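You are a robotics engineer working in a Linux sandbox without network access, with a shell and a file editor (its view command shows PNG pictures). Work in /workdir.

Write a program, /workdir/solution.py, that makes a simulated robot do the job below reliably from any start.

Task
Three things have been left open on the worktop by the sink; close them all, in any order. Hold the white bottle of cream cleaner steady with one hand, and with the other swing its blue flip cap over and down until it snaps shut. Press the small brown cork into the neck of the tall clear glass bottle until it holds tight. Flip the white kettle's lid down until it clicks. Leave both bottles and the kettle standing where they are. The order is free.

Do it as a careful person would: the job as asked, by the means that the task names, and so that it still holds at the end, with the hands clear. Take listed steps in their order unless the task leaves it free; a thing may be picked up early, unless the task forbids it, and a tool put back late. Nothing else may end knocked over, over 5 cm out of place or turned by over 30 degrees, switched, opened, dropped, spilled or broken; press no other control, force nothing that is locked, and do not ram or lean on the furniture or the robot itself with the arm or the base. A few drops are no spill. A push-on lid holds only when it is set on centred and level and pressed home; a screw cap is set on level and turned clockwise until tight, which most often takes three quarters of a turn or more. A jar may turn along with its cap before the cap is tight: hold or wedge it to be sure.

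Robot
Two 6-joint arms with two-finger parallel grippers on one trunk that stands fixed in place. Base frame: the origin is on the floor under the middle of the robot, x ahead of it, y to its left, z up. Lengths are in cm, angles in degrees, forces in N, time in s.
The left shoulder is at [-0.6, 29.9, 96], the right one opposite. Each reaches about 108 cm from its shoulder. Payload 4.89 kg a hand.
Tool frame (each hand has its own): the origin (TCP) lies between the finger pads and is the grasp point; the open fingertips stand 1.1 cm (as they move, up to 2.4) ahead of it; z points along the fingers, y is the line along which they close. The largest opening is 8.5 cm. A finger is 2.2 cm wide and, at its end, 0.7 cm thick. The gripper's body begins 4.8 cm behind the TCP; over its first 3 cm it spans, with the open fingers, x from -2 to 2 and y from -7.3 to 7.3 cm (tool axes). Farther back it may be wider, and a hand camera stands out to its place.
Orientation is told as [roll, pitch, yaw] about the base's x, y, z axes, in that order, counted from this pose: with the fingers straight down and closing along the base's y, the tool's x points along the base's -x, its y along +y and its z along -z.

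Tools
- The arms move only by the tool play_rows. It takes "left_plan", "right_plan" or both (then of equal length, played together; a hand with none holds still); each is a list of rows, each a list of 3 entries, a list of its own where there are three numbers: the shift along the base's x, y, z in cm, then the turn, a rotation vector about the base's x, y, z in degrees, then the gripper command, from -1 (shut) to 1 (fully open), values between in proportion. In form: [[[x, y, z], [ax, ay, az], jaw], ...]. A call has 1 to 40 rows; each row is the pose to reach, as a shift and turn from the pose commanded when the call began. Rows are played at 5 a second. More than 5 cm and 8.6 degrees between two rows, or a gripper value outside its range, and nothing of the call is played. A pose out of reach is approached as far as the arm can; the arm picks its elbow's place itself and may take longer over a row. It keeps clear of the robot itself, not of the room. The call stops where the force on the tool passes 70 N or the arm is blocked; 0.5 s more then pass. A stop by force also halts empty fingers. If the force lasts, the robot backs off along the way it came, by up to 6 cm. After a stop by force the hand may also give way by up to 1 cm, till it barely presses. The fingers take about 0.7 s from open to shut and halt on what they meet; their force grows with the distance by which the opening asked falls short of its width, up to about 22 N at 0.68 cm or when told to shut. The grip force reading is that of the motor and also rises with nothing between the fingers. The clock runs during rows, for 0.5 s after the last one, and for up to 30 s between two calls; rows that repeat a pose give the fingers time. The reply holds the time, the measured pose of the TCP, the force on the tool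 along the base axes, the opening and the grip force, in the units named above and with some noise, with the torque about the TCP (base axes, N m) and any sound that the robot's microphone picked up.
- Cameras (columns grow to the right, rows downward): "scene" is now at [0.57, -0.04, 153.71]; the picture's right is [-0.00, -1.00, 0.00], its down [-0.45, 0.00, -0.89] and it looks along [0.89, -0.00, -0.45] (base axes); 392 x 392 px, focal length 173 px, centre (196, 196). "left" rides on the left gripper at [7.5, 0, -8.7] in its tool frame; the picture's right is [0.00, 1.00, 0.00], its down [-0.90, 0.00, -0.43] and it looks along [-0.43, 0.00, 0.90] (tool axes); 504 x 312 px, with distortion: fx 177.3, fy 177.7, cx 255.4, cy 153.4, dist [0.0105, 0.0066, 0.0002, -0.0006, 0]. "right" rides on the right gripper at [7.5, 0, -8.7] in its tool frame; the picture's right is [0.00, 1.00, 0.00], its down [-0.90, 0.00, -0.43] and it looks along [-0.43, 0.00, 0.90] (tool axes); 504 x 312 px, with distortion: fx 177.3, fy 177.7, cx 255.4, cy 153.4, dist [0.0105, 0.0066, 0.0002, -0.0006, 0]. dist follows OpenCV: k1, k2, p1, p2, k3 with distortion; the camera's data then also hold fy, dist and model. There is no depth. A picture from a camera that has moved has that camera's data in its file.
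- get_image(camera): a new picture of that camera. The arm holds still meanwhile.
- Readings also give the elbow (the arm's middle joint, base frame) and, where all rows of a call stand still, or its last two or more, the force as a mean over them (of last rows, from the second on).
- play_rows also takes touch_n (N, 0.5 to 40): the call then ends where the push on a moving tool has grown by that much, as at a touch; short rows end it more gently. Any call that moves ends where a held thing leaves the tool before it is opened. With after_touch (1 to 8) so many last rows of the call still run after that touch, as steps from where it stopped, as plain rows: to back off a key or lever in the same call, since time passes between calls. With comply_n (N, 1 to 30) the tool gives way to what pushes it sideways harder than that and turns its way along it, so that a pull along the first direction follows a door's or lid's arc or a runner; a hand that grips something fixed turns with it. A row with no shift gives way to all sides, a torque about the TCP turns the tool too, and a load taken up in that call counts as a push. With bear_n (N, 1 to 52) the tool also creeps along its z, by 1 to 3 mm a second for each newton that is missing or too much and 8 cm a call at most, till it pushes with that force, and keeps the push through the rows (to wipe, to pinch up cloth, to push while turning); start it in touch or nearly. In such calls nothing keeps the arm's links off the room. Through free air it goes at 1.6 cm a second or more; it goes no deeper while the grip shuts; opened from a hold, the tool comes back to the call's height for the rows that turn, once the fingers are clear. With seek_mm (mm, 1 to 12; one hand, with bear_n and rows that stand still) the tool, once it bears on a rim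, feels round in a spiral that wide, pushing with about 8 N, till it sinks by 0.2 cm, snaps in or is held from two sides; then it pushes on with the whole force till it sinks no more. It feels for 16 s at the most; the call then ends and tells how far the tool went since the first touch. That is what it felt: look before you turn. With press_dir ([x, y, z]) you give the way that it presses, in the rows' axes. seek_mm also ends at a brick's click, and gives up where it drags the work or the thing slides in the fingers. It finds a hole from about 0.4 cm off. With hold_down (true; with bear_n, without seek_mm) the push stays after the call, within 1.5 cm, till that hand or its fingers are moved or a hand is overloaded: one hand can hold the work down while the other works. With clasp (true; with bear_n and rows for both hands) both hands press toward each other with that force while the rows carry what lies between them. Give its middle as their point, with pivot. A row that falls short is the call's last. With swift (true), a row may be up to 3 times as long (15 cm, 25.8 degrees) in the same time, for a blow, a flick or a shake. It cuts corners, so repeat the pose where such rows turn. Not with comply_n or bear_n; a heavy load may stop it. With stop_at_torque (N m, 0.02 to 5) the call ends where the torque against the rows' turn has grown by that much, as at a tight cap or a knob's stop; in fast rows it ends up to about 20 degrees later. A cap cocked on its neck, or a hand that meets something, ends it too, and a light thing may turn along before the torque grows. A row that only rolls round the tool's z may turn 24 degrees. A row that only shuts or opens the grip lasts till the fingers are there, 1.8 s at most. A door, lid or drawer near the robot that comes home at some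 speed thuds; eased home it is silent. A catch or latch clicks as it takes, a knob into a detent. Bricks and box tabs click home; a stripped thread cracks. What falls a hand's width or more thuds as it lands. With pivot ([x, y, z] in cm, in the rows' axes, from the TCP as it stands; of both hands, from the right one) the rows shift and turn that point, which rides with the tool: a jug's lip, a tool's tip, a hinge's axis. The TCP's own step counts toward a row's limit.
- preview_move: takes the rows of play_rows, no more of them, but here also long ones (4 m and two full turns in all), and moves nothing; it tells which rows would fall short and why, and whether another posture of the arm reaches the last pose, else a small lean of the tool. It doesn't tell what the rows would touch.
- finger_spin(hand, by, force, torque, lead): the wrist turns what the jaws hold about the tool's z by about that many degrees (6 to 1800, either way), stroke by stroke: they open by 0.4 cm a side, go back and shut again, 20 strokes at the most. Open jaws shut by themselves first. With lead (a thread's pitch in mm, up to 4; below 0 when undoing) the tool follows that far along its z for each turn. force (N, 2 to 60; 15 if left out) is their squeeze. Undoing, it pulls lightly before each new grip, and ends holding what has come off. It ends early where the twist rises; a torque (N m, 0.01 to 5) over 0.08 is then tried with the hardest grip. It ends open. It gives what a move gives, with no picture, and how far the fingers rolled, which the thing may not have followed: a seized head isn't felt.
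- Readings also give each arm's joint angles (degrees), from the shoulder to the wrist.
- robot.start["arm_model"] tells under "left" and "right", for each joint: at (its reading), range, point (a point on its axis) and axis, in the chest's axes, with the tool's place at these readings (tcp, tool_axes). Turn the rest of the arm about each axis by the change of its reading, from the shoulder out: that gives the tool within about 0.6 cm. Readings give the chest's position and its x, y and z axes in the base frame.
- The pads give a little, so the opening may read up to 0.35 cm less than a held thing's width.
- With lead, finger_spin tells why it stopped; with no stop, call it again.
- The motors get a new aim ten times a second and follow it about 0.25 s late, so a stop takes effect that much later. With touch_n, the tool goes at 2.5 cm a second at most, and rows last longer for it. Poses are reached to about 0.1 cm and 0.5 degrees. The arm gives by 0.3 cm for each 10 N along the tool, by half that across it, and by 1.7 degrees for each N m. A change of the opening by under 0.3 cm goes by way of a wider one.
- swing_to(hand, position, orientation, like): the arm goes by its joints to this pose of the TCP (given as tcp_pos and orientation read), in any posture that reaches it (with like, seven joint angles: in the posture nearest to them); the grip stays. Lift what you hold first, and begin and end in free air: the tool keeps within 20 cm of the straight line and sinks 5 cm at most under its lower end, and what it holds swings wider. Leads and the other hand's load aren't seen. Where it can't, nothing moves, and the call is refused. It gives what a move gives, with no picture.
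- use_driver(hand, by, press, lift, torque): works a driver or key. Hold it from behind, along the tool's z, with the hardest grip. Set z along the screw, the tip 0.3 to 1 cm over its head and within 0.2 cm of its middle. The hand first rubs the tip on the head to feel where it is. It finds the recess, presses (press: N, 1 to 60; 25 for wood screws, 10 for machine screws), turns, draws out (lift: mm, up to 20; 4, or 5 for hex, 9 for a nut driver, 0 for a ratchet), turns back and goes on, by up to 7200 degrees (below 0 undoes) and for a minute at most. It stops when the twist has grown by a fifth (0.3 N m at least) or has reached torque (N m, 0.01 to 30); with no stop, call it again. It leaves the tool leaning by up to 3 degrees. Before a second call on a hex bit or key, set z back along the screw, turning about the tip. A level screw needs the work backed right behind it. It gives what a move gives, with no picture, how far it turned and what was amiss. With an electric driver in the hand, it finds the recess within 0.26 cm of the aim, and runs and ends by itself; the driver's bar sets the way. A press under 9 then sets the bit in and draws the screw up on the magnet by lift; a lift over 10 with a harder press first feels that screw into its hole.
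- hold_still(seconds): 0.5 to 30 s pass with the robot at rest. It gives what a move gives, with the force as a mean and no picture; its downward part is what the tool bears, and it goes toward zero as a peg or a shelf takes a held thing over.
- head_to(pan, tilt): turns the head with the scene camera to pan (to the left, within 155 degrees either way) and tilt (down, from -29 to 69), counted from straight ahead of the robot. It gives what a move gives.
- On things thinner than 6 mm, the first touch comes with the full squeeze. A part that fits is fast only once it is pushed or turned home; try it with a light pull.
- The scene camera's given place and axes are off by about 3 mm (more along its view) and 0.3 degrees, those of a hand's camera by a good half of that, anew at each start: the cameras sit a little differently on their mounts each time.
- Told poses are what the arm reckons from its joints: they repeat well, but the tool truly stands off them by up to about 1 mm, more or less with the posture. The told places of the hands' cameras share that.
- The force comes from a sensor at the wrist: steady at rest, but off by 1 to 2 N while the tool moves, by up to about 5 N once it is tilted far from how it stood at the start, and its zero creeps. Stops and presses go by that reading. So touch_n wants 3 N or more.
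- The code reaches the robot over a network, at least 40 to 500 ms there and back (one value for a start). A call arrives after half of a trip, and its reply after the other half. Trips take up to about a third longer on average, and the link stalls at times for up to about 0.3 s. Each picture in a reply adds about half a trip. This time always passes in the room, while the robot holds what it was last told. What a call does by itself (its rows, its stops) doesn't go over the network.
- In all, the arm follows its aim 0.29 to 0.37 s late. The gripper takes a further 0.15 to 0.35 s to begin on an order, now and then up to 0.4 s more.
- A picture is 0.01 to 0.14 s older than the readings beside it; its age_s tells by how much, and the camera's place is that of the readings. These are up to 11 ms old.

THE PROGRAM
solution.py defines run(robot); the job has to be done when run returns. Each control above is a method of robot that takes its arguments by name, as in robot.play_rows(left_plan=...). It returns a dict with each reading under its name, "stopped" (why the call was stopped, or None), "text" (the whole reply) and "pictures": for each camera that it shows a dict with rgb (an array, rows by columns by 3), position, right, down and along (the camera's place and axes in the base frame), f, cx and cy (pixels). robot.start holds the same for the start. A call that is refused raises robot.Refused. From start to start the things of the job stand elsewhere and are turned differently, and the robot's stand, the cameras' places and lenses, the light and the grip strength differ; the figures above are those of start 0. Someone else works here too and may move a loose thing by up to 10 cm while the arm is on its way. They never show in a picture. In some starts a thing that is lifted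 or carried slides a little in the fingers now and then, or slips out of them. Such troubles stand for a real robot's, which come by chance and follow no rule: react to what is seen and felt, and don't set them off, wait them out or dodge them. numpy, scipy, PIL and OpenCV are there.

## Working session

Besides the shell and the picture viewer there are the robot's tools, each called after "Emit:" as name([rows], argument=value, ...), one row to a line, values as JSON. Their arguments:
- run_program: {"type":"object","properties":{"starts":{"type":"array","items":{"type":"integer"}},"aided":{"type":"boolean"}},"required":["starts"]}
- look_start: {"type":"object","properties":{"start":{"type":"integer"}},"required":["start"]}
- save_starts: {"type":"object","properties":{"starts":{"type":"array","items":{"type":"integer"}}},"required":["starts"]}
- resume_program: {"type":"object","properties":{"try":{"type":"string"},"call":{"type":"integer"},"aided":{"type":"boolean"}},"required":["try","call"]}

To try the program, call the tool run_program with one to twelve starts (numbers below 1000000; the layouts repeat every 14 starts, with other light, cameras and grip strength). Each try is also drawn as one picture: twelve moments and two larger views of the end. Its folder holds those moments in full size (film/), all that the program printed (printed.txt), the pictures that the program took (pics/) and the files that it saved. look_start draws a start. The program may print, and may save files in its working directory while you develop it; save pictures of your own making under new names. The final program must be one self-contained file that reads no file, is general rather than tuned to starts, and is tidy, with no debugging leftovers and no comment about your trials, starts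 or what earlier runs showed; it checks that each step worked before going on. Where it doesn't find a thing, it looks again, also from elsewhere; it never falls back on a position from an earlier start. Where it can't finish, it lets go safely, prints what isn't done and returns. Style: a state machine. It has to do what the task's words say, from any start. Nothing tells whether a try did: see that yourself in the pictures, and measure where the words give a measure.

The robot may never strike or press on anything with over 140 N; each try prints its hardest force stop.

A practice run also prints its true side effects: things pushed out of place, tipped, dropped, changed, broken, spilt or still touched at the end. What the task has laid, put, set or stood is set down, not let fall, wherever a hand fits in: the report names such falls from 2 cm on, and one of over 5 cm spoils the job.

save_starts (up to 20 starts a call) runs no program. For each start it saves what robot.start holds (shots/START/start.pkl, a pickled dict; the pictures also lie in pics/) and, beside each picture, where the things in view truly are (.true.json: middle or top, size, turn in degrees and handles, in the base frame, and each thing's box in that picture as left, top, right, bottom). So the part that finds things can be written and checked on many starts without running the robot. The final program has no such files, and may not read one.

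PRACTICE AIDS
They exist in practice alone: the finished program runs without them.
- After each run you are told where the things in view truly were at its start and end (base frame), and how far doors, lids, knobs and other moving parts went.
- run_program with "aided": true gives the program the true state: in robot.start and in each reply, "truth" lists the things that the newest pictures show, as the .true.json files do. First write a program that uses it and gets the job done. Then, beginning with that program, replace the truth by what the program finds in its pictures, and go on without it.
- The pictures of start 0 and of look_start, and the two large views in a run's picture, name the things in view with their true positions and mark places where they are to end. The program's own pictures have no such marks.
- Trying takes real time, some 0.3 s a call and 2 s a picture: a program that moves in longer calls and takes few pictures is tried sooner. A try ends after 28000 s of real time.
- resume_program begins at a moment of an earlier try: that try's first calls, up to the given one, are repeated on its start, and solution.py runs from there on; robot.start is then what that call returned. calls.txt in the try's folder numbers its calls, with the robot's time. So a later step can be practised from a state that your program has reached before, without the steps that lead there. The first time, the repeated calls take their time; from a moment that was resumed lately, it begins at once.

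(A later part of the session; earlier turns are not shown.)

```bash
cd /workdir && cat src/f_plans.py src/g_job.py
```

```text
# ---------------------------------------------------------------------------------------------
# Planning: for each step, the arm and the attitude that keep clearest of everything else
# ---------------------------------------------------------------------------------------------

# descent leads from over the skyline to the first pose of the work
Plan = namedtuple("Plan", "cost side descent work")


def lid_path(kettle):
    """Places for the fingertips' leading edge that push the kettle's lid over from behind."""
    ahead, hinge = heading(kettle.state[2]), Kettle.hinge(kettle.state)
    angles = np.radians([Kettle.OPEN_ANGLE, Kettle.OPEN_ANGLE, 65.0, 50.0, 35.0, 22.0])[:, None]
    behind = np.array([5.0, 1.0, 1.0, 1.0, 1.3, 2.0])[:, None]
    return (hinge + 12.0 * (np.cos(angles) * ahead + np.sin(angles) * UP)
            + behind * (np.cos(angles) * UP - np.sin(angles) * ahead))


def cap_path(cleaner, run_up):
    """Places for the fingertips' leading edge that swing the flip cap over.

    The finger starts run_up behind the open cap, lifts it by its rim till it stands upright
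    and then bears on its top.
    """
    back, hinge = heading(cleaner.state[2]), Cleaner.hinge(cleaner.state)
    marks = []
    for angle in np.radians([Cleaner.OPEN_ANGLE, 135, 120, 105, 90, 75, 60, 45, 30, 20, 10]):
        radius, dip = (3.9, 1.3) if angle >= np.pi / 2 else (3.4 - 0.6 * angle / (np.pi / 2), 0.0)
        marks.append(hinge + (0.9 * np.sin(angle) - radius * np.cos(angle) - 0.2 * dip) * back
                     + (radius * np.sin(angle) + 0.9 * np.cos(angle) - dip) * UP)
    return np.array([marks[0] + (run_up + 0.3) * back, *marks])


def pushing(places, axes, push):
    """The tool poses that put the shut fingertips' leading edge at these places."""
    return [Pose(place - leading_edge(axes, push), axes) for place in places]


def cork_in_tool(axes):
    """Where the middle of an upright cork's head is to sit in the fingers, in the tool's frame."""
    ahead = unit(axes[:, 2] * [1, 1, 0])
    return np.array([-1.1, 0.0, tip_ahead(2 * Cork.RADIUS)]) + (0.3 * ahead + 0.72 * UP) @ axes


def holding(middle, axes, held):
    """The tool pose at which the point held (in the tool's frame) is at middle."""
    return Pose(middle - axes @ held, axes)


class Planner:
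    AMPLE, LEAST = 2.5, 0.5         # clearances that are wished for and that are needed
    CORK_GAP = 5.0

    def __init__(self, body, things):
        self.body, self.things = body, things

    def posts(self, *without):
        return [post for kind, thing in self.things.items() if kind not in without for post in thing.posts()]

    def resting(self, side):
        return self.body.arm[side].inverse(*self.body.rest(side))

    def bearing(self, side, place):
        arm = self.body.arm[side]
        return azimuth_of(place - arm.base * arm.mirror)

    def rate(self, side, poses, gap, posts, near=(), other=None):
        """What it costs, in clearance missed, to move along the poses; infinite if it can't be done."""
        arm = self.body.arm[side]
        joints = arm.inverse(*interpolate([poses[0], *poses], 2.0, 7.5))
        if not arm.allows(joints).all():
            return np.inf
        balls = arm.balls(joints, gap)
        clear = self.body.room.clearance(balls, posts, near)
        if other is not None:
            clear = np.minimum(clear, distance_between(balls, other) - 3.0)
        missed = np.maximum(self.AMPLE - clear, 0)
        return missed.max() ** 2 + 0.1 * np.sum(missed ** 2) + (100.0 if clear.min() < self.LEAST else 0.0)

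    def way_up(self, side, start, gap, posts, near=(), other=None):
        """The cost and the poses of the best way from start to over the skyline."""
        arm = self.body.arm[side]
        hand = hand_balls(gap)
        inward = self.bearing(side, start.p) + 180.0
        best = (np.inf, [start])
        for (back, slant), turn in product(((0, 0), (0, 0.4), (5, 0), (5, 0.4), (0, 0.9), (10, 0.4)), (0, 50, -50)):
            extra = 0.03 * back + 0.3 * slant
            if extra >= best[0] or (turn and not slant):
                continue
            corner = Pose(start.p - back * start.R[:, 2], start.R)
            rise = max(0.0, SKYLINE + 1.2 - (corner.p[2] + hand[:, :3] @ start.R[2] - hand[:, 3]).min())
            poses = [start, corner, Pose(corner.p + rise * (UP + slant * heading(inward + turn)), start.R)]
            cost = extra + self.rate(side, poses, gap, posts, near, other)
            if cost < best[0] and self.body.room.headroom(arm.balls(arm.inverse(*poses[-1]), gap)) > 0:
                best = (cost, poses)
        return best

    def ranked(self, options, gap, posts, near=(), other=None):
        """Plans from (cost, side, work) options, the cheapest first.  The fingers may touch the posts in near."""
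        heap = [(cost, number, 0, Plan(cost, side, None, work)) for number, (cost, side, work) in enumerate(options)]
        heapq.heapify(heap)
        while heap and heap[0][0] < 100.0:
            cost, number, stage, plan = heapq.heappop(heap)
            if stage == 0:
                cost += self.rate(plan.side, plan.work, gap, posts, near, other)
            elif stage == 1:
                extra, ascent = self.way_up(plan.side, plan.work[0], gap, posts, near, other)
                cost += extra
                plan = plan._replace(cost=cost, descent=ascent[::-1])
            else:
                if self.reachable(plan, other):
                    yield plan
                continue
            heapq.heappush(heap, (cost, number, stage + 1, plan))

    def reachable(self, plan, other):
        """Whether the arm can get from its rest to the top of the descent, past the other arm."""
        if other is None:
            other = self.body.arm[OTHER[plan.side]].balls(self.resting(OTHER[plan.side]), FULL_GAP)
        top = self.body.arm[plan.side].inverse(*plan.descent[0])
        return self.body.route(plan.side, self.resting(plan.side), top, other) is not None

    @staticmethod
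    def first(plans, purpose):
        for plan in plans:
            return plan
        raise Setback(f"there is no free way to {purpose}")

    def overlook(self, thing, sides=SIDES):
        """The side and the pose from which a hand's camera has a good view down on a thing."""
        target = above(thing.place, thing.SIGHT_HEIGHTS[1])
        options = []
        for side, tilt, short, turn in product(sides, (0, 12, 24), range(4, 33, 4), (0, -25, 25)):
            arm, bearing = self.body.arm[side], self.bearing(side, target)
            axes = attitude(bearing + turn, tilt)
            camera = above(target - short * heading(bearing), SKYLINE - WORKTOP + 13.0)
            x, _, z = (target - camera) @ axes
            pose = Pose(camera - axes @ CAMERA_IN_TOOL, axes)
            joints = arm.inverse(*pose)
            if (0.1 < -x / z < 0.4 and arm.allows(joints)
                    and self.body.room.headroom(arm.balls(joints, FULL_GAP)) > 0.5):
                options.append((abs(short - 12) + 0.1 * (abs(turn) + abs(bearing)), side, pose))
        return self.first(sorted(options, key=lambda option: option[0]), "look from above")[1:]

    def lid_flip(self):
        kettle = self.things[Kettle]
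        azimuth, places = kettle.state[2], lid_path(kettle)
        options = [(0.02 * (forward + abs(sideways)) + 0.004 * abs(self.bearing(side, kettle.place)), side,
                    pushing(places, leaning(azimuth, forward, sideways, roll), heading(azimuth)))
                   for side, forward, sideways, roll in product(SIDES, (0, 20, 40), (0, 25, -25), (0, 90, -90, 180))]
        plans = self.ranked(options, 0.0, self.posts(Kettle), kettle.body_posts())
        return self.first(plans, "the kettle's lid")

    def cap_swings(self, side, other):
        cleaner = self.things[Cleaner]
        azimuth = cleaner.state[2]
        options = []
        for run_up in (1.5, 0.8):
            places = cap_path(cleaner, run_up)
            for (forward, cost), sideways, roll in product(
                    ((15, 0.0), (0, 0.1), (30, 0.3), (-12, 1.0), (-24, 2.5)), range(-45, 46, 15), (0, 90, -90, 180)):
                axes = leaning(azimuth + 180.0, forward, sideways, roll)
                options.append((cost + 0.02 * abs(sideways) + (0.3 if roll % 180 else 0.0) + 1.5 - run_up, side,
                                pushing(places, axes, -heading(azimuth))))
        return self.ranked(options, 0.0, self.posts(Cleaner), cleaner.posts(), other)

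    def cleaner_hold(self):
        """The plans for the hand that holds the cleaner and for the one that swings its cap."""
        cleaner = self.things[Cleaner]
        options = []
        for side, turn, tilt, roll, height in product(SIDES, (90, -90), (62, 72, 52, 82, 44), (0, 180), (10.0, 13.0)):
            azimuth = cleaner.state[2] + turn
            axes = attitude(azimuth, tilt, roll)
            grasp = above(cleaner.place - (1.6 + max(0, 72 - tilt) / 28) * heading(azimuth), height)
            options.append((0.02 * abs(tilt - 65) + 0.1 * (height - 10.0), side,
                            [Pose(grasp - 9.0 * axes[:, 2], axes), Pose(grasp, axes)]))
        pairs = []
        for hold in self.ranked(options, FULL_GAP, self.posts()):
            if sum(hold.side == tried.side and np.linalg.norm(hold.work[-1].p - tried.work[-1].p) < 1.5
                   for _, tried, _ in pairs) >= 2:
                continue
            if pairs and hold.cost > pairs[0][0] - 0.5:
                break
            arm = self.body.arm[hold.side]
            swing = next(self.cap_swings(OTHER[hold.side], arm.balls(arm.inverse(*hold.work[-1]), FULL_GAP)), None)
            if swing:
                pairs = sorted([*pairs, (hold.cost + swing.cost, hold, swing)], key=lambda pair: pair[0])
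        return self.first(pairs, "hold the cleaner")[1:]

    def cork_insertions(self, side, tilt, held):
        """Plans that bring the camera straight over the bottle's mouth, then a held cork over it and into it."""
        bottle = self.things[GlassBottle]
        seat = above(bottle.place, GlassBottle.HEIGHT + Cork.HALF_HEAD)
        options = []
        for turn in range(-80, 81, 10):
            azimuth = self.bearing(side, bottle.place) + turn
            axes = attitude(azimuth, tilt, 180.0)
            options.append((0.01 * abs(abs(turn) - 35), side,
                            [holding(seat + 16.5 * UP, attitude(azimuth, 22.0, 180.0), CAMERA_IN_TOOL),
                             holding(seat + 3.0 * UP, axes, held), holding(seat, axes, held)]))
        return self.ranked(options, self.CORK_GAP, self.posts(GlassBottle, Cork), bottle.posts())

    def cork_pick(self):
        """The plan for taking the upright cork in a grip with which it can be put into the bottle."""
        cork = self.things[Cork]
        middle, options = Cork.middle(cork.state), []
        for side, tilt in product(SIDES, (36, 45, 27, 54)):
            held = cork_in_tool(attitude(0.0, tilt, 180.0))
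            insertion = next(self.cork_insertions(side, tilt, held), None)
            for turn in range(-80, 81, 10) if insertion else ():
                axes = attitude(self.bearing(side, middle) + turn, tilt, 180.0)
                cost = insertion.cost + 0.04 * abs(tilt - 36) + 0.01 * abs(abs(turn) - 35)
                options.append((cost + 0.004 * abs(self.bearing(side, middle)), side,
                                [holding(middle + rise * UP, axes, held) for rise in (4.0, 0.0)]))
        return self.first(self.ranked(options, self.CORK_GAP, self.posts(Cork)), "the cork")


# ---------------------------------------------------------------------------------------------
# The job as a state machine: each state does one step, checks it and returns the next state
# ---------------------------------------------------------------------------------------------

class Job:
    KINDS = (Kettle, Cleaner, GlassBottle, Cork)
    UNDONE = {Kettle: "the kettle's lid is not shut",
              Cleaner: "the cream cleaner's cap is not shut",
              Cork: "the cork is not fast in the glass bottle"}
    TRIES = 2

    def __init__(self, robot):
        self.body = Body(robot)
        self.things = {}
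        self.planner = Planner(self.body, self.things)
        self.tries = dict.fromkeys(self.UNDONE, 0)
        self.done = set()
        self.surveys = 0
        self.plan = self.hold = self.held = None

    def run(self):
        state = self.survey
        while state:
            try:
                state = state()
            except (Setback, self.body.robot.Refused) as setback:
                print(f"Setback in {state.__name__}: {setback}")
                state = self.finish if state == self.recover else self.recover

    # Keeping track of the things

    def confirm(self, side, kind):
        """See with a hand's camera that a thing still stands where it did, and refine its place."""
        thing = self.things[kind]
        found = thing.refit([self.body.look(side)])
        if not found.sure or found.distance(thing) > 1.5:
            thing.score = 0.0
            raise Setback(f"the {kind.NAME} is not where it was")
        self.things[kind] = found

    def sight(self, kind):
        """Look down on a thing with one hand's camera, the other arm being out of the way."""
        side, pose = self.planner.overlook(self.things[kind])
        self.body.park(OTHER[side])
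        self.body.travel(side, pose)
        self.confirm(side, kind)

    def enter(self, plan, gap):
        """Bring the plan's hand to the top of its descent."""
        self.body.jaw[plan.side] = gap
        self.body.travel(plan.side, plan.descent[0])

    def withdraw(self, side, other=None):
        """Take the hand up to over the skyline by the clearest way."""
        body = self.body
        if body.room.headroom(body.balls(side)) < 0:
            poses = self.planner.way_up(side, body.aim[side], body.gap(side), self.planner.posts(Cork),
                                        other=body.balls(OTHER[side]))[1]
            body.follow(side, poses[1:], step=3.0)

    # States: finding out what there is to do

    def survey(self):
        """Look over the whole worktop with both hands and the head; each survey from other places."""
        body = self.body
        shift = ((0, 0), (-4, 7), (4, -7))[self.surveys % 3]
        self.surveys += 1
        views = []
        for places in ({"left": 42.0, "right": -10.0}, {"right": -38.0, "left": 16.0}):
            for side, y in places.items():
                body.jaw[side] = FULL_GAP
                body.travel(side, Pose(np.array([52.0 + shift[0], y + shift[1], SKYLINE + 12.5]), attitude(0, 12)))
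            views += [body.look(side) for side in SIDES]
        for side in SIDES:
            body.park(side)
        views.append(body.face(above((76.0, 0.0), 0.0)))
        body.room = Room(find_worktop_front(views))
        for kind in self.KINDS:
            if kind not in self.done:
                self.things[kind] = kind.find(views, (body.room.front + 2.0, -62.0), (body.room.front + 44.0, 62.0))
        return self.choose

    def choose(self):
        left = [kind for kind in self.UNDONE if kind not in self.done and self.tries[kind] < self.TRIES]
        if not left:
            return self.finish
        kind = min(left, key=lambda kind: self.tries[kind] // 3)
        self.tries[kind] += 1
        if not all(needed in self.things and self.things[needed].sure for needed in ((Cork, GlassBottle) if kind is Cork else (kind,))):
            return self.survey
        return {Kettle: self.flip_lid, Cleaner: self.hold_cleaner, Cork: self.take_cork}[kind]

    # States: the kettle

    def flip_lid(self):
        body = self.body
        self.sight(Kettle)
        self.plan = plan = self.planner.lid_flip()
        body.park(OTHER[plan.side])
        self.enter(plan, 0.0)
        body.look(plan.side)
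        body.listen()
        body.follow(plan.side, plan.descent[1:], step=2.0)
        body.follow(plan.side, plan.work[1:], step=1.2)
        return self.latch_lid

    def latch_lid(self):
        """Press the lid home unless it has clicked by itself, and see that it is down."""
        body, side, kettle = self.body, self.plan.side, self.things[Kettle]
        body.stay(side, 3)
        clicked = "click" in body.listen()
        if not clicked and body.feel(side, -7.5 * UP, 5.0, step=0.3):
            body.press_down(side, 15.0)
            clicked = "click" in body.listen()
        self.withdraw(side)
        body.travel(side, self.planner.overlook(kettle, [side])[1])
        view = body.look(side)
        print("lid", clicked, Kettle.match_lid([view], kettle.state))
        if not clicked:
            raise Setback("the kettle's lid did not click")
        kettle.state[3] = 0.0
        self.done.add(Kettle)
        return self.choose

    # States: the cream cleaner

    def hold_cleaner(self):
        body = self.body
        self.sight(Cleaner)
        self.hold, self.plan = hold, swing = self.planner.cleaner_hold()
        body.park(swing.side)
        self.enter(hold, FULL_GAP)
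        body.look(hold.side)
        body.follow(hold.side, hold.descent[1:], step=3.0)
        planned = self.things[Cleaner]
        self.confirm(hold.side, Cleaner)
        cleaner, grasp = self.things[Cleaner], hold.work[-1]
        body.follow(hold.side, [Pose(pose.p + (cleaner.place - planned.place) / 2, pose.R) for pose in hold.work], step=2.0)
        if abs(body.grip(hold.side, 0.0) - Cleaner.THICKNESS) > 0.8:
            raise Setback("the cleaner is not in the fingers")
        across = grasp.R[:, 1]
        cleaner.state[:2] += (across * ((body.pose(hold.side).p - cleaner.place) @ across))[:2]
        cleaner.state[2] = planned.state[2]
        return self.swing_cap

    def swing_cap(self):
        body, side = self.body, self.plan.side
        self.plan = plan = self.planner.first(self.planner.cap_swings(side, body.balls(OTHER[side])), "the cap")
        self.enter(plan, 0.0)
        body.look(side)
        body.listen()
        body.follow(side, plan.descent[1:], step=2.5)
        body.look(side)
        body.follow(side, plan.work[1:], step=0.6)
        return self.snap_cap

    def snap_cap(self):
        body, side, cleaner = self.body, self.plan.side, self.things[Cleaner]
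        body.stay(side, 2)
        free = body.force(side)[2]
        if body.feel(side, -1.6 * UP, 4.0):
            body.press_down(side, 12.0 + free)
        now = body.pose(side)
        height = (now.p + leading_edge(now.R, UP * 0))[2] - WORKTOP
        heard = body.listen()
        print("cap", height, heard)
        body.follow(side, [body.shifted(side, 2.5 * UP)], step=1.5)
        self.withdraw(side)
        body.look(side)
        if "click" not in heard or abs(height - Cleaner.CAP_TOP) > 0.6:
            raise Setback("the cap did not snap shut")
        cleaner.state[3] = 0.0
        self.done.add(Cleaner)
        return self.release_cleaner

    def release_cleaner(self):
        body, hold = self.body, self.hold
        body.park(OTHER[hold.side])
        body.grip(hold.side, FULL_GAP)
        body.follow(hold.side, hold.descent[::-1], step=3.0)
        self.hold = None
        return self.choose

    # States: the cork

    def take_cork(self):
        body = self.body
        self.sight(Cork)
        if self.things[Cork].state[3] != Cork.UPRIGHT:
            raise Setback("the cork has fallen over")
        self.plan = plan = self.planner.cork_pick()
        side, axes = plan.side, plan.work[0].R
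        body.park(OTHER[side])
        self.enter(plan, Planner.CORK_GAP)
        body.follow(side, plan.descent[1:], step=3.0)
        self.confirm(side, Cork)
        middle, self.held = Cork.middle(self.things[Cork].state), cork_in_tool(axes)
        body.follow(side, [holding(middle + rise * UP, axes, self.held) for rise in (3.0, 0.0)], step=1.5)
        body.look(side)
        gap = body.grip(side, 0.0)
        if abs(gap - 2 * Cork.RADIUS) > 0.4:
            raise Setback("the cork is not in the fingers")
        del self.things[Cork]
        body.look(side)
        body.follow(side, plan.descent[::-1], step=3.0)
        return self.carry_cork

    def carry_cork(self):
        body, side = self.body, self.plan.side
        body.look(side)
        tilt = np.degrees(np.arccos(-body.aim[side].R[2, 2]))
        self.plan = plan = self.planner.first(self.planner.cork_insertions(side, tilt, self.held), "the bottle's mouth")
        self.enter(plan, 0.0)
        body.follow(side, plan.descent[1:], step=2.0)
        return self.seat_cork

    def seat_cork(self):
        body, side, axes = self.body, self.plan.side, self.plan.work[-1].R
        for _ in range(3):
            view = body.look(side)
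            self.things[GlassBottle] = bottle = self.things[GlassBottle].centred(view)
            error = (bottle.place - view.origin) * [1, 1, 0]
            print("mouth", bottle.state, bottle.score, error)
            if np.linalg.norm(error) < 0.2:
                break
            body.follow(side, [body.shifted(side, error)])
        over = above(bottle.place, GlassBottle.HEIGHT + Cork.STEM_END + 0.8)
        body.follow(side, [holding(over + 0.8 * UP, axes, self.held)], step=1.5)
        view = body.look(side)
        now = body.pose(side)
        top = now.p + now.R @ self.held + Cork.HALF_HEAD * UP
        seen, score = climb(lambda xy: roundness(view, above(xy, top[2] - WORKTOP), 0.9, 1.4), top[:2], (0.15, 0.15))
        print("in hand", (above(seen, top[2] - WORKTOP) - top) @ attitude(azimuth_of(axes[:, 2]), 0, 180), score)
        self.held = self.held + (above(seen, top[2] - WORKTOP) - top) @ now.R
        for offset in [np.zeros(3), *(0.3 * heading(np.arange(0.0, 360.0, 60.0)))]:
            pose = holding(over + offset, now.R, self.held)
            body.follow(side, [Pose(pose.p, axes)], step=1.5)
            body.settle(side, pose.p)
            body.look(side)
            body.stay(side, 2)
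            free = body.force(side)[2]
            body.listen()
            body.feel(side, -2.8 * UP, 3.0)
            depth = pose.p[2] - body.pose(side).p[2] - 0.8
            print("depth", offset, depth, free)
            if depth > 0.8:
                body.press_down(side, 13.0 + free)
                heard = body.listen()
                print("heard", heard)
                if "snap" in heard:
                    for rise in (0.55, 0.15, 0.15, 0.15, 0.15, 0.15):
                        body.follow(side, [body.shifted(side, rise * UP)], step=0.2)
                        body.stay(side, 2)
                        print("pull", body.force(side)[2] - free)
                        if body.force(side)[2] - free < -2.0:
                            break
                    body.follow(side, [body.shifted(side, -0.2 * UP)])
                    body.grip(side, Planner.CORK_GAP)
                    body.look(side)
                    self.done.add(Cork)
                    self.held = None
                    body.follow(side, [body.shifted(side, 3.0 * UP)], step=1.5)
                    self.withdraw(side)
                    return self.choose
            body.follow(side, [Pose(pose.p, axes)], step=1.0)
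        return self.finish

    # States: ending

    def recover(self):
        body = self.body
        order = sorted(SIDES, key=lambda side: -body.pose(side).p[2])
        for side in order:
            if body.gap(side) > 1.0:
                body.grip(side, FULL_GAP)
            self.withdraw(side)
            body.park(side)
        self.hold = self.held = None
        return self.choose

    def finish(self):
        for side in SIDES:
            self.withdraw(side)
            self.body.park(side)
        for kind, message in self.UNDONE.items():
            if kind not in self.done:
                print("Not done:", message)


def run(robot):
    Job(robot).run()
```

```bash
cd /workdir && cat exp/rec.py tools/dev.py tools/t1.py tools/t2.py tools/t6.py; ls runs; nproc
```

```text
# ---- dev recorder
import pickle, sys, time
np.set_printoptions(precision=2,suppress=True,linewidth=200)
_n=[0]
def _who():
    f=sys._getframe(2); names=[]
    while f and f.f_code.co_name!='run': names.append(f.f_code.co_name); f=f.f_back
    return names[-1] if names else 'run'
def _rec(self,camera):
    r=self._note(self.robot.get_image(camera=camera)); p=r['pictures'][camera]
    balls=Balls(*map(np.concatenate, zip(*map(self.balls, SIDES))))
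    _n[0]+=1
    pickle.dump(dict(p,truth=r.get('truth'),cam=camera,reply={k:v for k,v in self.reply.items() if k not in('pictures','text')}),open(f'v{_n[0]:02d}_{_who()}.pkl','wb'))
    _log(f'look v{_n[0]:02d} {camera} {_who()}')
    return View(p,balls)
Body.look=_rec
def _log(*a): print(*a,file=open('log.txt','a'))
_play=Body._play
def _p(self,side,places,axes,**o):
    s=_play(self,side,places,axes,**o); r=self.reply
    _log(f"{r['t']:6.1f} {_who()} {side[0]} n{len(places)}",o or '',r[side+'_tcp_pos'],'err',np.array(r[side+'_tcp_pos'])-places[-1],'F',r[side+'_ft_force'],'gap',r[side+'_opening'],r.get('heard') or '',r['stopped'] or '')
    return s
Body._play=_p
_upd=Job.confirm
def _u(self,side,kind):
    try: return _upd(self,side,kind)
    finally: _log('   confirm',kind.__name__,self.things[kind].state,'%.2f'%self.things[kind].score)
Job.confirm=_u
_ch=Job.choose
def choose(self):
    _log('   things',*[f'{k.__name__}{t.state} {t.score:.2f}' for k,t in self.things.items()]); return _ch(self)
Job.choose=choose
_first=Planner.first
def _f(plans,purpose):
    r=_first(plans,purpose)
    for p in ([r] if isinstance(r,Plan) else r):
        if isinstance(p,Plan):
            R=p.work[0].R; z=R[:,2]; tilt=np.degrees(np.arccos(np.clip(-z[2],-1,1))); az=azimuth_of(z) if tilt>1 else 0
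            _log('   plan',purpose,'%s c%.1f az%.0f t%.0f r%.0f %s'%(p.side[0],p.cost,az,tilt,np.degrees(Rotation.from_matrix(attitude(az,tilt).T@R).as_rotvec()[2]),p.descent[0].p-p.work[0].p))
    return r
Planner.first=staticmethod(_f)
import glob,pickle,sys,os,time
_src=sorted(glob.glob('/workdir/src/[a-z]_*.py'))
for _f in _src: exec(compile(open(_f).read(),_f,'exec'))
_d=pickle.load(open('/workdir/shots/0/start.pkl','rb'))
ARMS={s:Arm(s,_d['arm_model'][s],np.array(_d['chest position'])) for s in SIDES}
def load(f):
    p=pickle.load(open(f,'rb')); r=p['reply']
    B=[ARMS[s].balls(np.radians(np.delete(r[s+'_joint angles'],2)),r[s+'_opening']) for s in SIDES]
    v=View(p,Balls(*map(np.concatenate,zip(*B)))); v.rec=p; v.file=f
    return v
def views(run,pat='*'): return [load(f) for f in sorted(glob.glob(f'{run}/v[0-9][0-9]_{pat}.pkl'))]
def grid(ims,cols,out='/workdir/tmp/a.png',sc=1):
    ims=[np.clip(i if i.ndim==3 else np.dstack([i]*3),0,255).astype(np.uint8) for i in ims]
    if sc!=1: ims=[cv2.resize(i,None,fx=sc,fy=sc,interpolation=cv2.INTER_CUBIC if sc>1 else cv2.INTER_AREA) for i in ims]
    H=max(i.shape[0] for i in ims);W=max(i.shape[1] for i in ims)
    M=np.zeros((-(-len(ims)//cols)*H,cols*W,3),np.uint8)
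    for k,i in enumerate(ims): M[k//cols*H:k//cols*H+i.shape[0],k%cols*W:k%cols*W+i.shape[1]]=i
    cv2.imwrite(out,M[:,:,::-1])
def masked(v):
    im=v.rgb.copy(); im[...,0]+=60*(1-v.free); return im
RUNS={int(r.split('start')[1]):r for r in glob.glob('/workdir/runs/01[12]_start*')}
def truth(s):
    T=pickle.load(open(RUNS[s]+'/truth.pkl','rb')); k=np.array(T['kettle lid']['pivot']); sh=k-[63.1,-39.5,114.4]
    return dict(shift=sh,hinge=k,kettle=np.array([67.8,-33.5,90])+sh,glass=np.array(T['tall glass bottle']['centre']),cleaner=np.array(T['cream cleaner']['centre']),yaw=T['cream cleaner']['yaw']+90,cork=np.array([57,35,91.8])+sh)
def plane(v,o,e1,e2,r1,r2,res,img=None,lines=0):
    a=np.arange(r1[0],r1[1],res); b=np.arange(r2[0],r2[1],res)
    P=np.array(o,float)+a[None,:,None]*np.array(e1,float)+b[:,None,None]*np.array(e2,float)
    m=v.project(P).astype(np.float32)
    im=cv2.remap(v.rgb if img is None else img,m[...,0],m[...,1],cv2.INTER_CUBIC)
    if lines:
        for x in np.arange(np.ceil(r1[0]/lines)*lines,r1[1],lines): im[::4,int(round((x-r1[0])/res))%im.shape[1]]=(0,255,0) if x else (255,0,0)
        for x in np.arange(np.ceil(r2[0]/lines)*lines,r2[1],lines): im[int(round((x-r2[0])/res))%im.shape[0],::4]=(0,255,0) if x else (255,0,0)
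    return im
def crop(v,solids,half=40,sc=3,draw=True):
    L=[outline(v,s) for s in solids]; c=np.concatenate([l.pixels for l in L]).mean(0)
    M=np.array([[sc,0,(half-c[0])*sc],[0,sc,(half-c[1])*sc]]); im=cv2.warpAffine(masked(v),M,(2*half*sc,)*2,flags=cv2.INTER_CUBIC)
    if draw:
        for l in L:
            for p in l.pixels@M[:,:2].T+M[:,2]: cv2.circle(im,(int(round(p[0])),int(round(p[1]))),0,(0,255,0),-1)
    return im
def zoom(v,c,half=40,sc=5,pts=(),gain=1.0,mask=False):
    M=np.array([[sc,0,(half-c[0])*sc],[0,sc,(half-c[1])*sc]],float); im=cv2.warpAffine((masked(v) if mask else v.rgb)*gain,M,(2*half*sc,)*2,flags=cv2.INTER_CUBIC)
    for P in pts:
        for p in np.reshape(P,(-1,2))@M[:,:2].T+M[:,2]:
            if np.abs(p).max()<5000: cv2.circle(im,(int(round(p[0])),int(round(p[1]))),1,(0,255,0),-1)
    return im
def ring(v,c,r,n=16): return v.project(np.array(c)+r*heading(np.arange(n)*360/n))
def surveys(pats=('runs/01[1-9]_start*','runs/0[2-9]*_start*')):
    for r in sorted(sum((glob.glob(p) for p in pats),[])):
        s=int(r.split('start')[1])
        F=sorted(glob.glob(r+'/v*_survey.pkl')) or sorted(glob.glob(r+'/v0*_s[A-E].pkl'))
        for i in range(0,len(F)-4,5): yield r,s,i//5,[load(f) for f in F[i:i+5]]
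exec(open('tools/dev.py').read())
np.set_printoptions(precision=2,suppress=True,linewidth=220)
for s in sorted(RUNS):
    T=truth(s); V=views(RUNS[s]); S=V[:5]; t0=time.time()
    fr=find_worktop_front(S); lo,hi=(fr+2,-62),(fr+44,62)
    G=GlassBottle.find(S,lo,hi)
    c=Cleaner.find(S,lo,hi); c1=Cleaner.fit(V[6:7],c.state)
    k=Kettle.find(S,lo,hi); k1=Kettle.fit(V[5:6],k.state)
    K=Cork.find(S,lo,hi); K1=Cork.fit(V[9:],K.state)
    print(s,'G %.2f'%G.score,'cork',K.state[:2]-T['cork'][:2],K.state[3],'%.2f %.2f'%(K.score,K1.score),'C',c.state[:2]-T['cleaner'][:2],'%.0f %.0f %.2f'%(wrap(c.state[2]-T['yaw']),c.state[3],c.score),c1.state[:2]-T['cleaner'][:2],'%.0f %.0f %.2f'%(wrap(c1.state[2]-T['yaw']),c1.state[3],c1.score),'K %.0f %.2f'%(wrap(k.state[2]-52),k.score),'%.1fs'%(time.time()-t0))
exec(open('tools/dev.py').read())
np.set_printoptions(precision=1,suppress=True,linewidth=220)
class FR: start=_d
def world(s):
    T=truth(s); b=Body(FR); b.room=Room(43+T['shift'][0])
    th={Kettle:Kettle([*T['kettle'][:2],52,82],1),Cleaner:Cleaner([*T['cleaner'][:2],T['yaw'],150],1),GlassBottle:GlassBottle(T['glass'][:2],1),Cork:Cork([*T['cork'][:2],0,-90],1)}
    return b,th,Planner(b,th)
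def desc(p):
    R=p.work[0].R; z=R[:,2]; tilt=np.degrees(np.arccos(np.clip(-z[2],-1,1))); az=azimuth_of(z) if tilt>1 else 0
    roll=np.degrees(Rotation.from_matrix(attitude(az,tilt).T@R).as_rotvec()[2])
    return '%s c%.1f az%.0f t%.0f r%.0f %s'%(p.side[0],p.cost,az,tilt,roll,p.descent[0].p-p.work[0].p)
def tryit(f):
    t=time.time()
    try: r=f(); r=' | '.join(map(desc,[r] if isinstance(r,Plan) else r))
    except Setback as e: r='FAIL '+str(e)
    return r+' %.1fs'%(time.time()-t)
if __name__=='__main__':
  for s in sorted(RUNS):
    b,th,P=world(s)
    k=tryit(P.lid_flip); th[Kettle].state[3]=0
    print(s,tryit(P.cleaner_hold))
exec(open('tools/dev.py').read())
np.set_printoptions(precision=2,suppress=True,linewidth=220)
def pose(v,side='left'):
    r=v.rec['reply']; return Pose(np.array(r[side+'_tcp_pos']),Rotation.from_euler('xyz',r[side+'_orientation'],degrees=True).as_matrix()@FINGERS_DOWN)
for r in sys.argv[1:]:
    print(r)
    for v in views(r,'*cork'):
        if abs(v.rec['reply']['left_opening']-2.28)>0.2: continue
        P=pose(v); tilt=np.degrees(np.arccos(-P.R[2,2]))
        held=cork_in_tool(attitude(0,36,180)); e=P.p+P.R@held
        m,sc=Cork.in_fingers(v,e); d=m-e; f=unit(P.R[:,2]*[1,1,0])
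        print('  ',os.path.basename(v.file),'tilt %.0f'%tilt,np.array([d@f,d@np.cross(UP,f),d[2]]),'%.2f'%sc)
002_start1
003_start0
004_start0
005_start0
006_start0
007_start0
008_start0
009_start0
010_start0
011_start0
011_start9
012_start1
012_start10
012_start11
012_start12
012_start13
012_start2
012_start3
012_start4
012_start5
012_start6
012_start7
012_start8
013_start0
013_start1
013_start6
014_start0
014_start1
014_start6
014_start9
015_start9
016_start9
017_start9
2
```

```bash
cd /workdir && cat runs/014_start6/log.txt | cut -c1-190 | head -90; ls runs/014_start6; ls -la --time-style=full-iso runs/013_start0 runs/014_start0 runs/014_start9 | head -40
```

```text
   2.6 survey l n9  [52.02, 42.02, 141.06] err [0.02 0.02 0.06] F [0.0, -1.2, -0.5] gap 8.51  
   5.8 survey r n7  [51.98, -10.11, 141.02] err [-0.02 -0.11  0.02] F [0.0, -0.3, -0.4] gap 8.51  
look v01 left survey
look v02 right survey
  10.4 survey r n8  [51.98, -37.91, 141.06] err [-0.02  0.09  0.06] F [0.3, -0.2, -0.1] gap 8.51  
  12.8 survey l n7  [51.95, 15.99, 140.94] err [-0.05 -0.01 -0.06] F [0.5, -0.3, -0.4] gap 8.51  
look v03 left survey
look v04 right survey
  17.3 survey l n11  [34.0, 52.0, 140.53] err [0.   0.   0.03] F [0.1, -0.1, 0.4] gap 8.51  
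  20.4 survey r n6  [34.09, -51.99, 140.54] err [0.09 0.01 0.04] F [-0.3, 0.4, -0.4] gap 8.51  
look v05 scene survey
   things Kettle[ 67.85 -38.67  55.88  82.  ] 0.47 Cleaner[ 50.68   3.98 333.   144.  ] 0.70 GlassBottle[61.37 -0.83] 0.49 Cork[ 56.94  29.72   0.   -90.  ] 0.43
  29.4 flip_lid r n9  [63.43, -38.95, 132.83] err [ 0.07 -0.03  0.03] F [-0.7, -0.6, 0.0] gap 8.51  
look v06 right flip_lid
   confirm Kettle [ 67.93 -38.52  55.88  82.  ] 0.51
   plan the kettle's lid r c0.0 az0 t0 r-56 [0.   0.   2.87]
  32.7 flip_lid r n8  [61.19, -48.5, 132.24] err [-0.01 -0.06 -0.01] F [0.5, 0.5, -0.9] gap 0.0  
look v07 right flip_lid
  34.8 flip_lid r n3  [61.24, -48.52, 129.34] err [ 0.04 -0.08 -0.04] F [0.0, 0.0, 0.0] gap 0.0  
  38.8 flip_lid r n15  [68.9, -37.14, 123.15] err [ 0.03 -0.    0.  ] F [-0.4, -0.7, 0.1] gap 0.0 click 
  40.4 latch_lid r n3  [68.89, -37.14, 123.17] err [ 0.02 -0.    0.02] F [0.0, -0.3, 0.1] gap 0.0  
  42.3 latch_lid r n5  [68.9, -37.11, 132.27] err [0.03 0.03 0.02] F [-0.7, 0.1, -0.4] gap 0.0  
  44.9 latch_lid r n8  [63.52, -38.76, 132.83] err [0.09 0.02 0.03] F [0.7, 0.1, -0.5] gap 0.0  
look v08 right latch_lid
   things Kettle[ 67.93 -38.52  55.88   0.  ] 0.51 Cleaner[ 50.68   3.98 333.   144.  ] 0.70 GlassBottle[61.37 -0.83] 0.49 Cork[ 56.94  29.72   0.   -90.  ] 0.43
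  48.4 hold_cleaner r n9  [34.1, -52.03, 140.49] err [ 0.1  -0.03 -0.01] F [-0.5, -0.2, -0.4] gap 0.0  
  52.0 hold_cleaner l n13  [47.27, 6.81, 132.79] err [ 0.02 -0.09 -0.01] F [0.4, 0.3, 0.2] gap 8.51  
look v09 left hold_cleaner
   confirm Cleaner [ 50.63   3.78 333.5  141.  ] 0.79
   plan hold the cleaner l c0.9 az-116 t62 r0 [ 0.    0.   30.61]
   plan hold the cleaner r c10.5 az64 t30 r-0 [-1.12 -2.24 19.07]
  62.7 hold_cleaner l n17  [55.03, 12.56, 134.86] err [-0.02 -0.09  0.02] F [0.3, -0.5, 2.1] gap 8.51  
look v10 left hold_cleaner
  66.6 hold_cleaner l n12  [55.0, 12.6, 104.23] err [-0.05 -0.05  0.  ] F [0.8, -0.2, 2.4] gap 8.51  
look v11 left hold_cleaner
   confirm Cleaner [ 50.68   4.33 330.   148.  ] 0.50
  69.4 hold_cleaner l n6  [51.55, 5.84, 100.05] err [0.02 0.03 0.05] F [0.8, -0.1, 2.1] gap 8.51  
  71.8 hold_cleaner l n3  [51.58, 5.8, 100.03] err [ 0.05 -0.01  0.03] F [1.5, -0.4, 2.0] gap 4.56  
   plan the cap r c10.5 az63 t45 r-0 [-1.58 -3.16 19.04]
  76.4 swing_cap r n16  [55.51, -3.04, 132.01] err [ 0.09 -0.03 -0.07] F [0.6, -1.4, -0.4] gap 0.0  
look v12 right swing_cap
  79.7 swing_cap r n9  [57.05, 0.14, 113.04] err [ 0.05 -0.02 -0.01] F [0.4, -1.7, -0.6] gap 0.0  
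look v13 right swing_cap
  85.7 swing_cap r n22  [50.05, 3.54, 114.65] err [ 0.03 -0.09  0.01] F [0.7, -1.9, 0.3] gap 0.0  
  87.1 snap_cap r n2  [50.06, 3.53, 114.65] err [ 0.04 -0.1   0.01] F [0.7, -1.7, 0.1] gap 0.0  
  89.2 snap_cap r n8 {'touch_n': 4.0} [50.03, 3.59, 113.97] err [ 0.01 -0.04  0.93] F [1.1, -2.0, 0.6] gap 0.0 click stopped in row 6 (right hand): the force on the tool changed by as much a
  91.6 snap_cap r n7 {'bear_n': np.float64(11.98), 'press_dir': [0, 0, -1]} [50.03, 3.56, 113.93] err [ 0.   -0.03 -0.04] F [-0.2, -0.3, 11.1] gap 0.0  
  92.9 snap_cap r n2  [50.05, 3.58, 115.82] err [ 0.02 -0.01 -0.65] F [0.6, -1.3, -0.9] gap 0.0  
  95.3 snap_cap r n7  [50.08, 3.55, 132.01] err [ 0.03 -0.03 -0.07] F [0.5, -1.1, -0.9] gap 0.0  
look v14 right snap_cap
 100.3 release_cleaner r n17  [34.06, -51.97, 140.43] err [ 0.06  0.03 -0.07] F [0.7, -0.2, -0.3] gap 0.0  
 102.5 release_cleaner l n3  [51.57, 5.8, 100.02] err [ 0.04 -0.01  0.02] F [0.4, -0.4, 2.3] gap 8.51  
 106.4 release_cleaner l n15  [55.0, 12.67, 134.9] err [-0.05  0.02  0.06] F [0.6, -0.8, 2.0] gap 8.51  
   things Kettle[ 67.93 -38.52  55.88   0.  ] 0.51 Cleaner[ 50.82   4.27 333.5    0.  ] 0.50 GlassBottle[61.37 -0.83] 0.49 Cork[ 56.94  29.72   0.   -90.  ] 0.43
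 110.8 take_cork l n17  [52.6, 30.82, 132.82] err [0.03 0.05 0.02] F [0.3, 0.3, 1.0] gap 8.51  
look v15 left take_cork
   confirm Cork [ 56.79  29.62   0.   -90.  ] 0.50
   plan the cork l c0.2 az-54 t36 r180 [ 0.    0.   33.68]
 116.5 take_cork l n20  [56.3, 30.3, 131.98] err [-0.02  0.04  0.05] F [0.9, -2.1, 1.6] gap 5.01  
 120.0 take_cork l n13  [56.32, 30.26, 98.34] err [-0.   -0.    0.09] F [0.7, -2.0, 1.0] gap 5.01  
look v16 left take_cork
   confirm Cork [ 57.06  29.91   0.   -90.  ] 0.53
 122.2 take_cork l n3  [56.61, 30.56, 94.25] err [0.02 0.02 0.  ] F [1.0, -2.0, 1.7] gap 5.01  
look v17 left take_cork
 125.0 take_cork l n3  [56.62, 30.57, 94.27] err [0.03 0.03 0.02] F [1.1, -2.0, 1.2] gap 2.27  
look v18 left take_cork
 129.6 take_cork l n15  [56.35, 30.2, 132.0] err [ 0.03 -0.06  0.07] F [0.7, -2.0, 0.7] gap 2.27  
look v19 left carry_cork
   plan the bottle's mouth l c0.1 az-78 t22 r180 [0.  0.  0.3]
 132.8 carry_cork l n8  [60.62, 2.77, 132.03] err [ 0.03 -0.02  0.03] F [0.6, -0.2, 1.4] gap 2.27  
 134.2 carry_cork l n2  [60.63, 2.78, 131.75] err [ 0.04 -0.01  0.06] F [0.6, -0.6, 1.1] gap 2.27  
look v20 left seat_cork
 136.4 seat_cork l n3  [61.33, -0.05, 130.88] err [-0.02  0.05  0.03] F [1.1, -1.0, 1.5] gap 2.27  
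look v21 left seat_cork
 138.2 seat_cork l n1  [61.25, -0.15, 130.11] err [-0.01 -0.03  0.06] F [1.0, -1.4, 1.8] gap 2.27  
 139.3 seat_cork l n1  [61.22, -0.04, 130.01] err [-0.05  0.05  0.02] F [0.9, -1.5, 2.0] gap 2.27  
 140.6 seat_cork l n1  [61.37, -0.15, 130.0] err [ 0.05  0.02 -0.04] F [1.2, -1.2, 1.7] gap 2.27  
 141.8 seat_cork l n1  [61.23, -0.15, 130.12] err [ 0.02 -0.01  0.03] F [0.8, -1.4, 1.3] gap 2.27  
look v22 left seat_cork
 143.8 seat_cork l n2  [61.24, -0.15, 130.11] err [ 0.03 -0.01  0.02] F [0.9, -1.4, 1.3] gap 2.27  
 147.2 seat_cork l n14 {'touch_n': 3.0} [61.25, -0.17, 128.01] err [ 0.04 -0.03  0.72] F [0.7, -1.0, 2.7] gap 2.27  stopped in row 13 (left hand): the force on the tool changed by as much as
 149.6 seat_cork l n7 {'bear_n': np.float64(14.370000000000001), 'press_dir': [0, 0, -1]} [61.19, -0.12, 127.88] err [-0.06  0.05 -0.13] F [1.9, -1.2, 15.8] gap 2.27 snap 
 151.2 seat_cork l n3  [61.21, -0.13, 127.88] err [ 0.02 -0.01 -0.55] F [1.6, -1.2, 4.4] gap 2.27  
 152.6 seat_cork l n2  [61.2, -0.13, 127.88] err [-0.01  0.    0.  ] F [2.0, -1.3, 4.4] gap 2.27  
 153.8 seat_cork l n1  [61.23, -0.12, 127.88] err [ 0.02  0.01 -0.15] F [1.5, -1.2, 2.0] gap 2.27  
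 155.2 seat_cork l n2  [61.22, -0.13, 127.88] err [-0.01 -0.01  0.  ] F [1.3, -1.1, 1.3] gap 2.27  
 156.3 seat_cork l n1  [61.23, -0.15, 127.95] err [ 0.   -0.03 -0.08] F [0.7, -1.3, -2.2] gap 2.27  
 157.7 seat_cork l n2  [61.23, -0.15, 127.98] err [ 0.   -0.03 -0.05] F [0.7, -1.4, -2.5] gap 2.27  
 158.9 seat_cork l n1  [61.23, -0.16, 127.9] err [ 0.   -0.04  0.07] F [0.5, -1.1, 1.0] gap 2.27  
 161.1 seat_cork l n3  [61.23, -0.15, 127.9] err [ 0.   -0.03  0.07] F [0.8, -1.4, 1.8] gap 5.04  
calls.txt
film
film.png
log.txt
pics
printed.txt
solution.py
v01_survey.pkl
v02_survey.pkl
v03_survey.pkl
v04_survey.pkl
v05_survey.pkl
v06_flip_lid.pkl
v07_flip_lid.pkl
v08_latch_lid.pkl
v09_hold_cleaner.pkl
v10_hold_cleaner.pkl
v11_hold_cleaner.pkl
v12_swing_cap.pkl
v13_swing_cap.pkl
v14_snap_cap.pkl
v15_take_cork.pkl
v16_take_cork.pkl
v17_take_cork.pkl
v18_take_cork.pkl
v19_carry_cork.pkl
v20_seat_cork.pkl
v21_seat_cork.pkl
v22_seat_cork.pkl
v23_seat_cork.pkl
runs/013_start0:
total 21416
drwxr-xr-x  4 agent agent    4096 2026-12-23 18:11:58.267974359 +0000 .
drwxr-xr-x 35 agent agent    4096 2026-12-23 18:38:09.888031801 +0000 ..
-rw-r--r--  1 agent agent    3219 1970-01-01 00:00:00.000000000 +0000 calls.txt
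drwxr-xr-x  2 agent agent    4096 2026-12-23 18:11:58.251974359 +0000 film
-rw-r--r--  1 agent agent 1252331 1970-01-01 00:00:00.000000000 +0000 film.png
-rw-r--r--  1 agent agent   17128 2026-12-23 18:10:58.849089624 +0000 log.txt
drwxr-xr-x  2 agent agent    4096 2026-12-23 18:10:19.082982264 +0000 pics
-rw-r--r--  1 agent agent     853 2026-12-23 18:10:58.851972188 +0000 printed.txt
-rw-r--r--  1 agent agent   63540 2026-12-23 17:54:00.517095792 +0000 solution.py
-rw-r--r--  1 agent agent  475216 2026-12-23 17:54:14.304187660 +0000 v01_survey.pkl
-rw-r--r--  1 agent agent  475217 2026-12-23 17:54:15.701777236 +0000 v02_survey.pkl
-rw-r--r--  1 agent agent  475213 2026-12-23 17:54:26.651954634 +0000 v03_survey.pkl
-rw-r--r--  1 agent agent  475214 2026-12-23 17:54:27.693877152 +0000 v04_survey.pkl
-rw-r--r--  1 agent agent  464025 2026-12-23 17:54:41.606731862 +0000 v05_survey.pkl
-rw-r--r--  1 agent agent  478561 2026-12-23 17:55:01.200900895 +0000 v06_flip_lid.pkl
-rw-r--r--  1 agent agent  478561 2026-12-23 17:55:12.499889631 +0000 v07_flip_lid.pkl
-rw-r--r--  1 agent agent  478561 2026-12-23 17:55:34.340630169 +0000 v08_flip_lid.pkl
-rw-r--r--  1 agent agent  474956 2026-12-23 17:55:59.310367701 +0000 v09_survey.pkl
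-rw-r--r--  1 agent agent  474957 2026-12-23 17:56:00.674506140 +0000 v10_survey.pkl
-rw-r--r--  1 agent agent  475213 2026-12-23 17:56:12.064607931 +0000 v11_survey.pkl
-rw-r--r--  1 agent agent  475214 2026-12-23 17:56:13.050359642 +0000 v12_survey.pkl
-rw-r--r--  1 agent agent  464025 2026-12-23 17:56:26.625010063 +0000 v13_survey.pkl
-rw-r--r--  1 agent agent  478033 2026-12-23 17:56:49.083941129 +0000 v14_hold_cleaner.pkl
-rw-r--r--  1 agent agent  478172 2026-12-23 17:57:30.683942650 +0000 v15_hold_cleaner.pkl
-rw-r--r--  1 agent agent  478033 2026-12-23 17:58:24.817883788 +0000 v16_hold_cleaner.pkl
-rw-r--r--  1 agent agent  478172 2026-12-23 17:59:16.433985761 +0000 v17_hold_cleaner.pkl
-rw-r--r--  1 agent agent  478172 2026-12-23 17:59:18.140826450 +0000 v18_hold_cleaner.pkl
-rw-r--r--  1 agent agent  477776 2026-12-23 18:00:03.401000082 +0000 v19_hold_cleaner.pkl
-rw-r--r--  1 agent agent  478172 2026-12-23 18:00:52.042036583 +0000 v20_hold_cleaner.pkl
-rw-r--r--  1 agent agent  476269 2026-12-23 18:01:39.732983410 +0000 v21_take_cork.pkl
-rw-r--r--  1 agent agent  478051 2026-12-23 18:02:05.137920446 +0000 v22_take_cork.pkl
-rw-r--r--  1 agent agent  478049 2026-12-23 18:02:10.099857050 +0000 v23_take_cork.pkl
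-rw-r--r--  1 agent agent  478148 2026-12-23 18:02:16.574376414 +0000 v24_take_cork.pkl
-rw-r--r--  1 agent agent  475219 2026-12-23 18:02:30.727364771 +0000 v25_carry_cork.pkl
-rw-r--r--  1 agent agent  475219 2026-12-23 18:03:10.511243429 +0000 v26_seat_cork.pkl
-rw-r--r--  1 agent agent  475219 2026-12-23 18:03:26.154350657 +0000 v27_seat_cork.pkl
-rw-r--r--  1 agent agent  475318 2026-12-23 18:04:03.489847692 +0000 v28_seat_cork.pkl
-rw-r--r--  1 agent agent  477687 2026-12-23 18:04:23.839303359 +0000 v29_flip_lid.pkl
```

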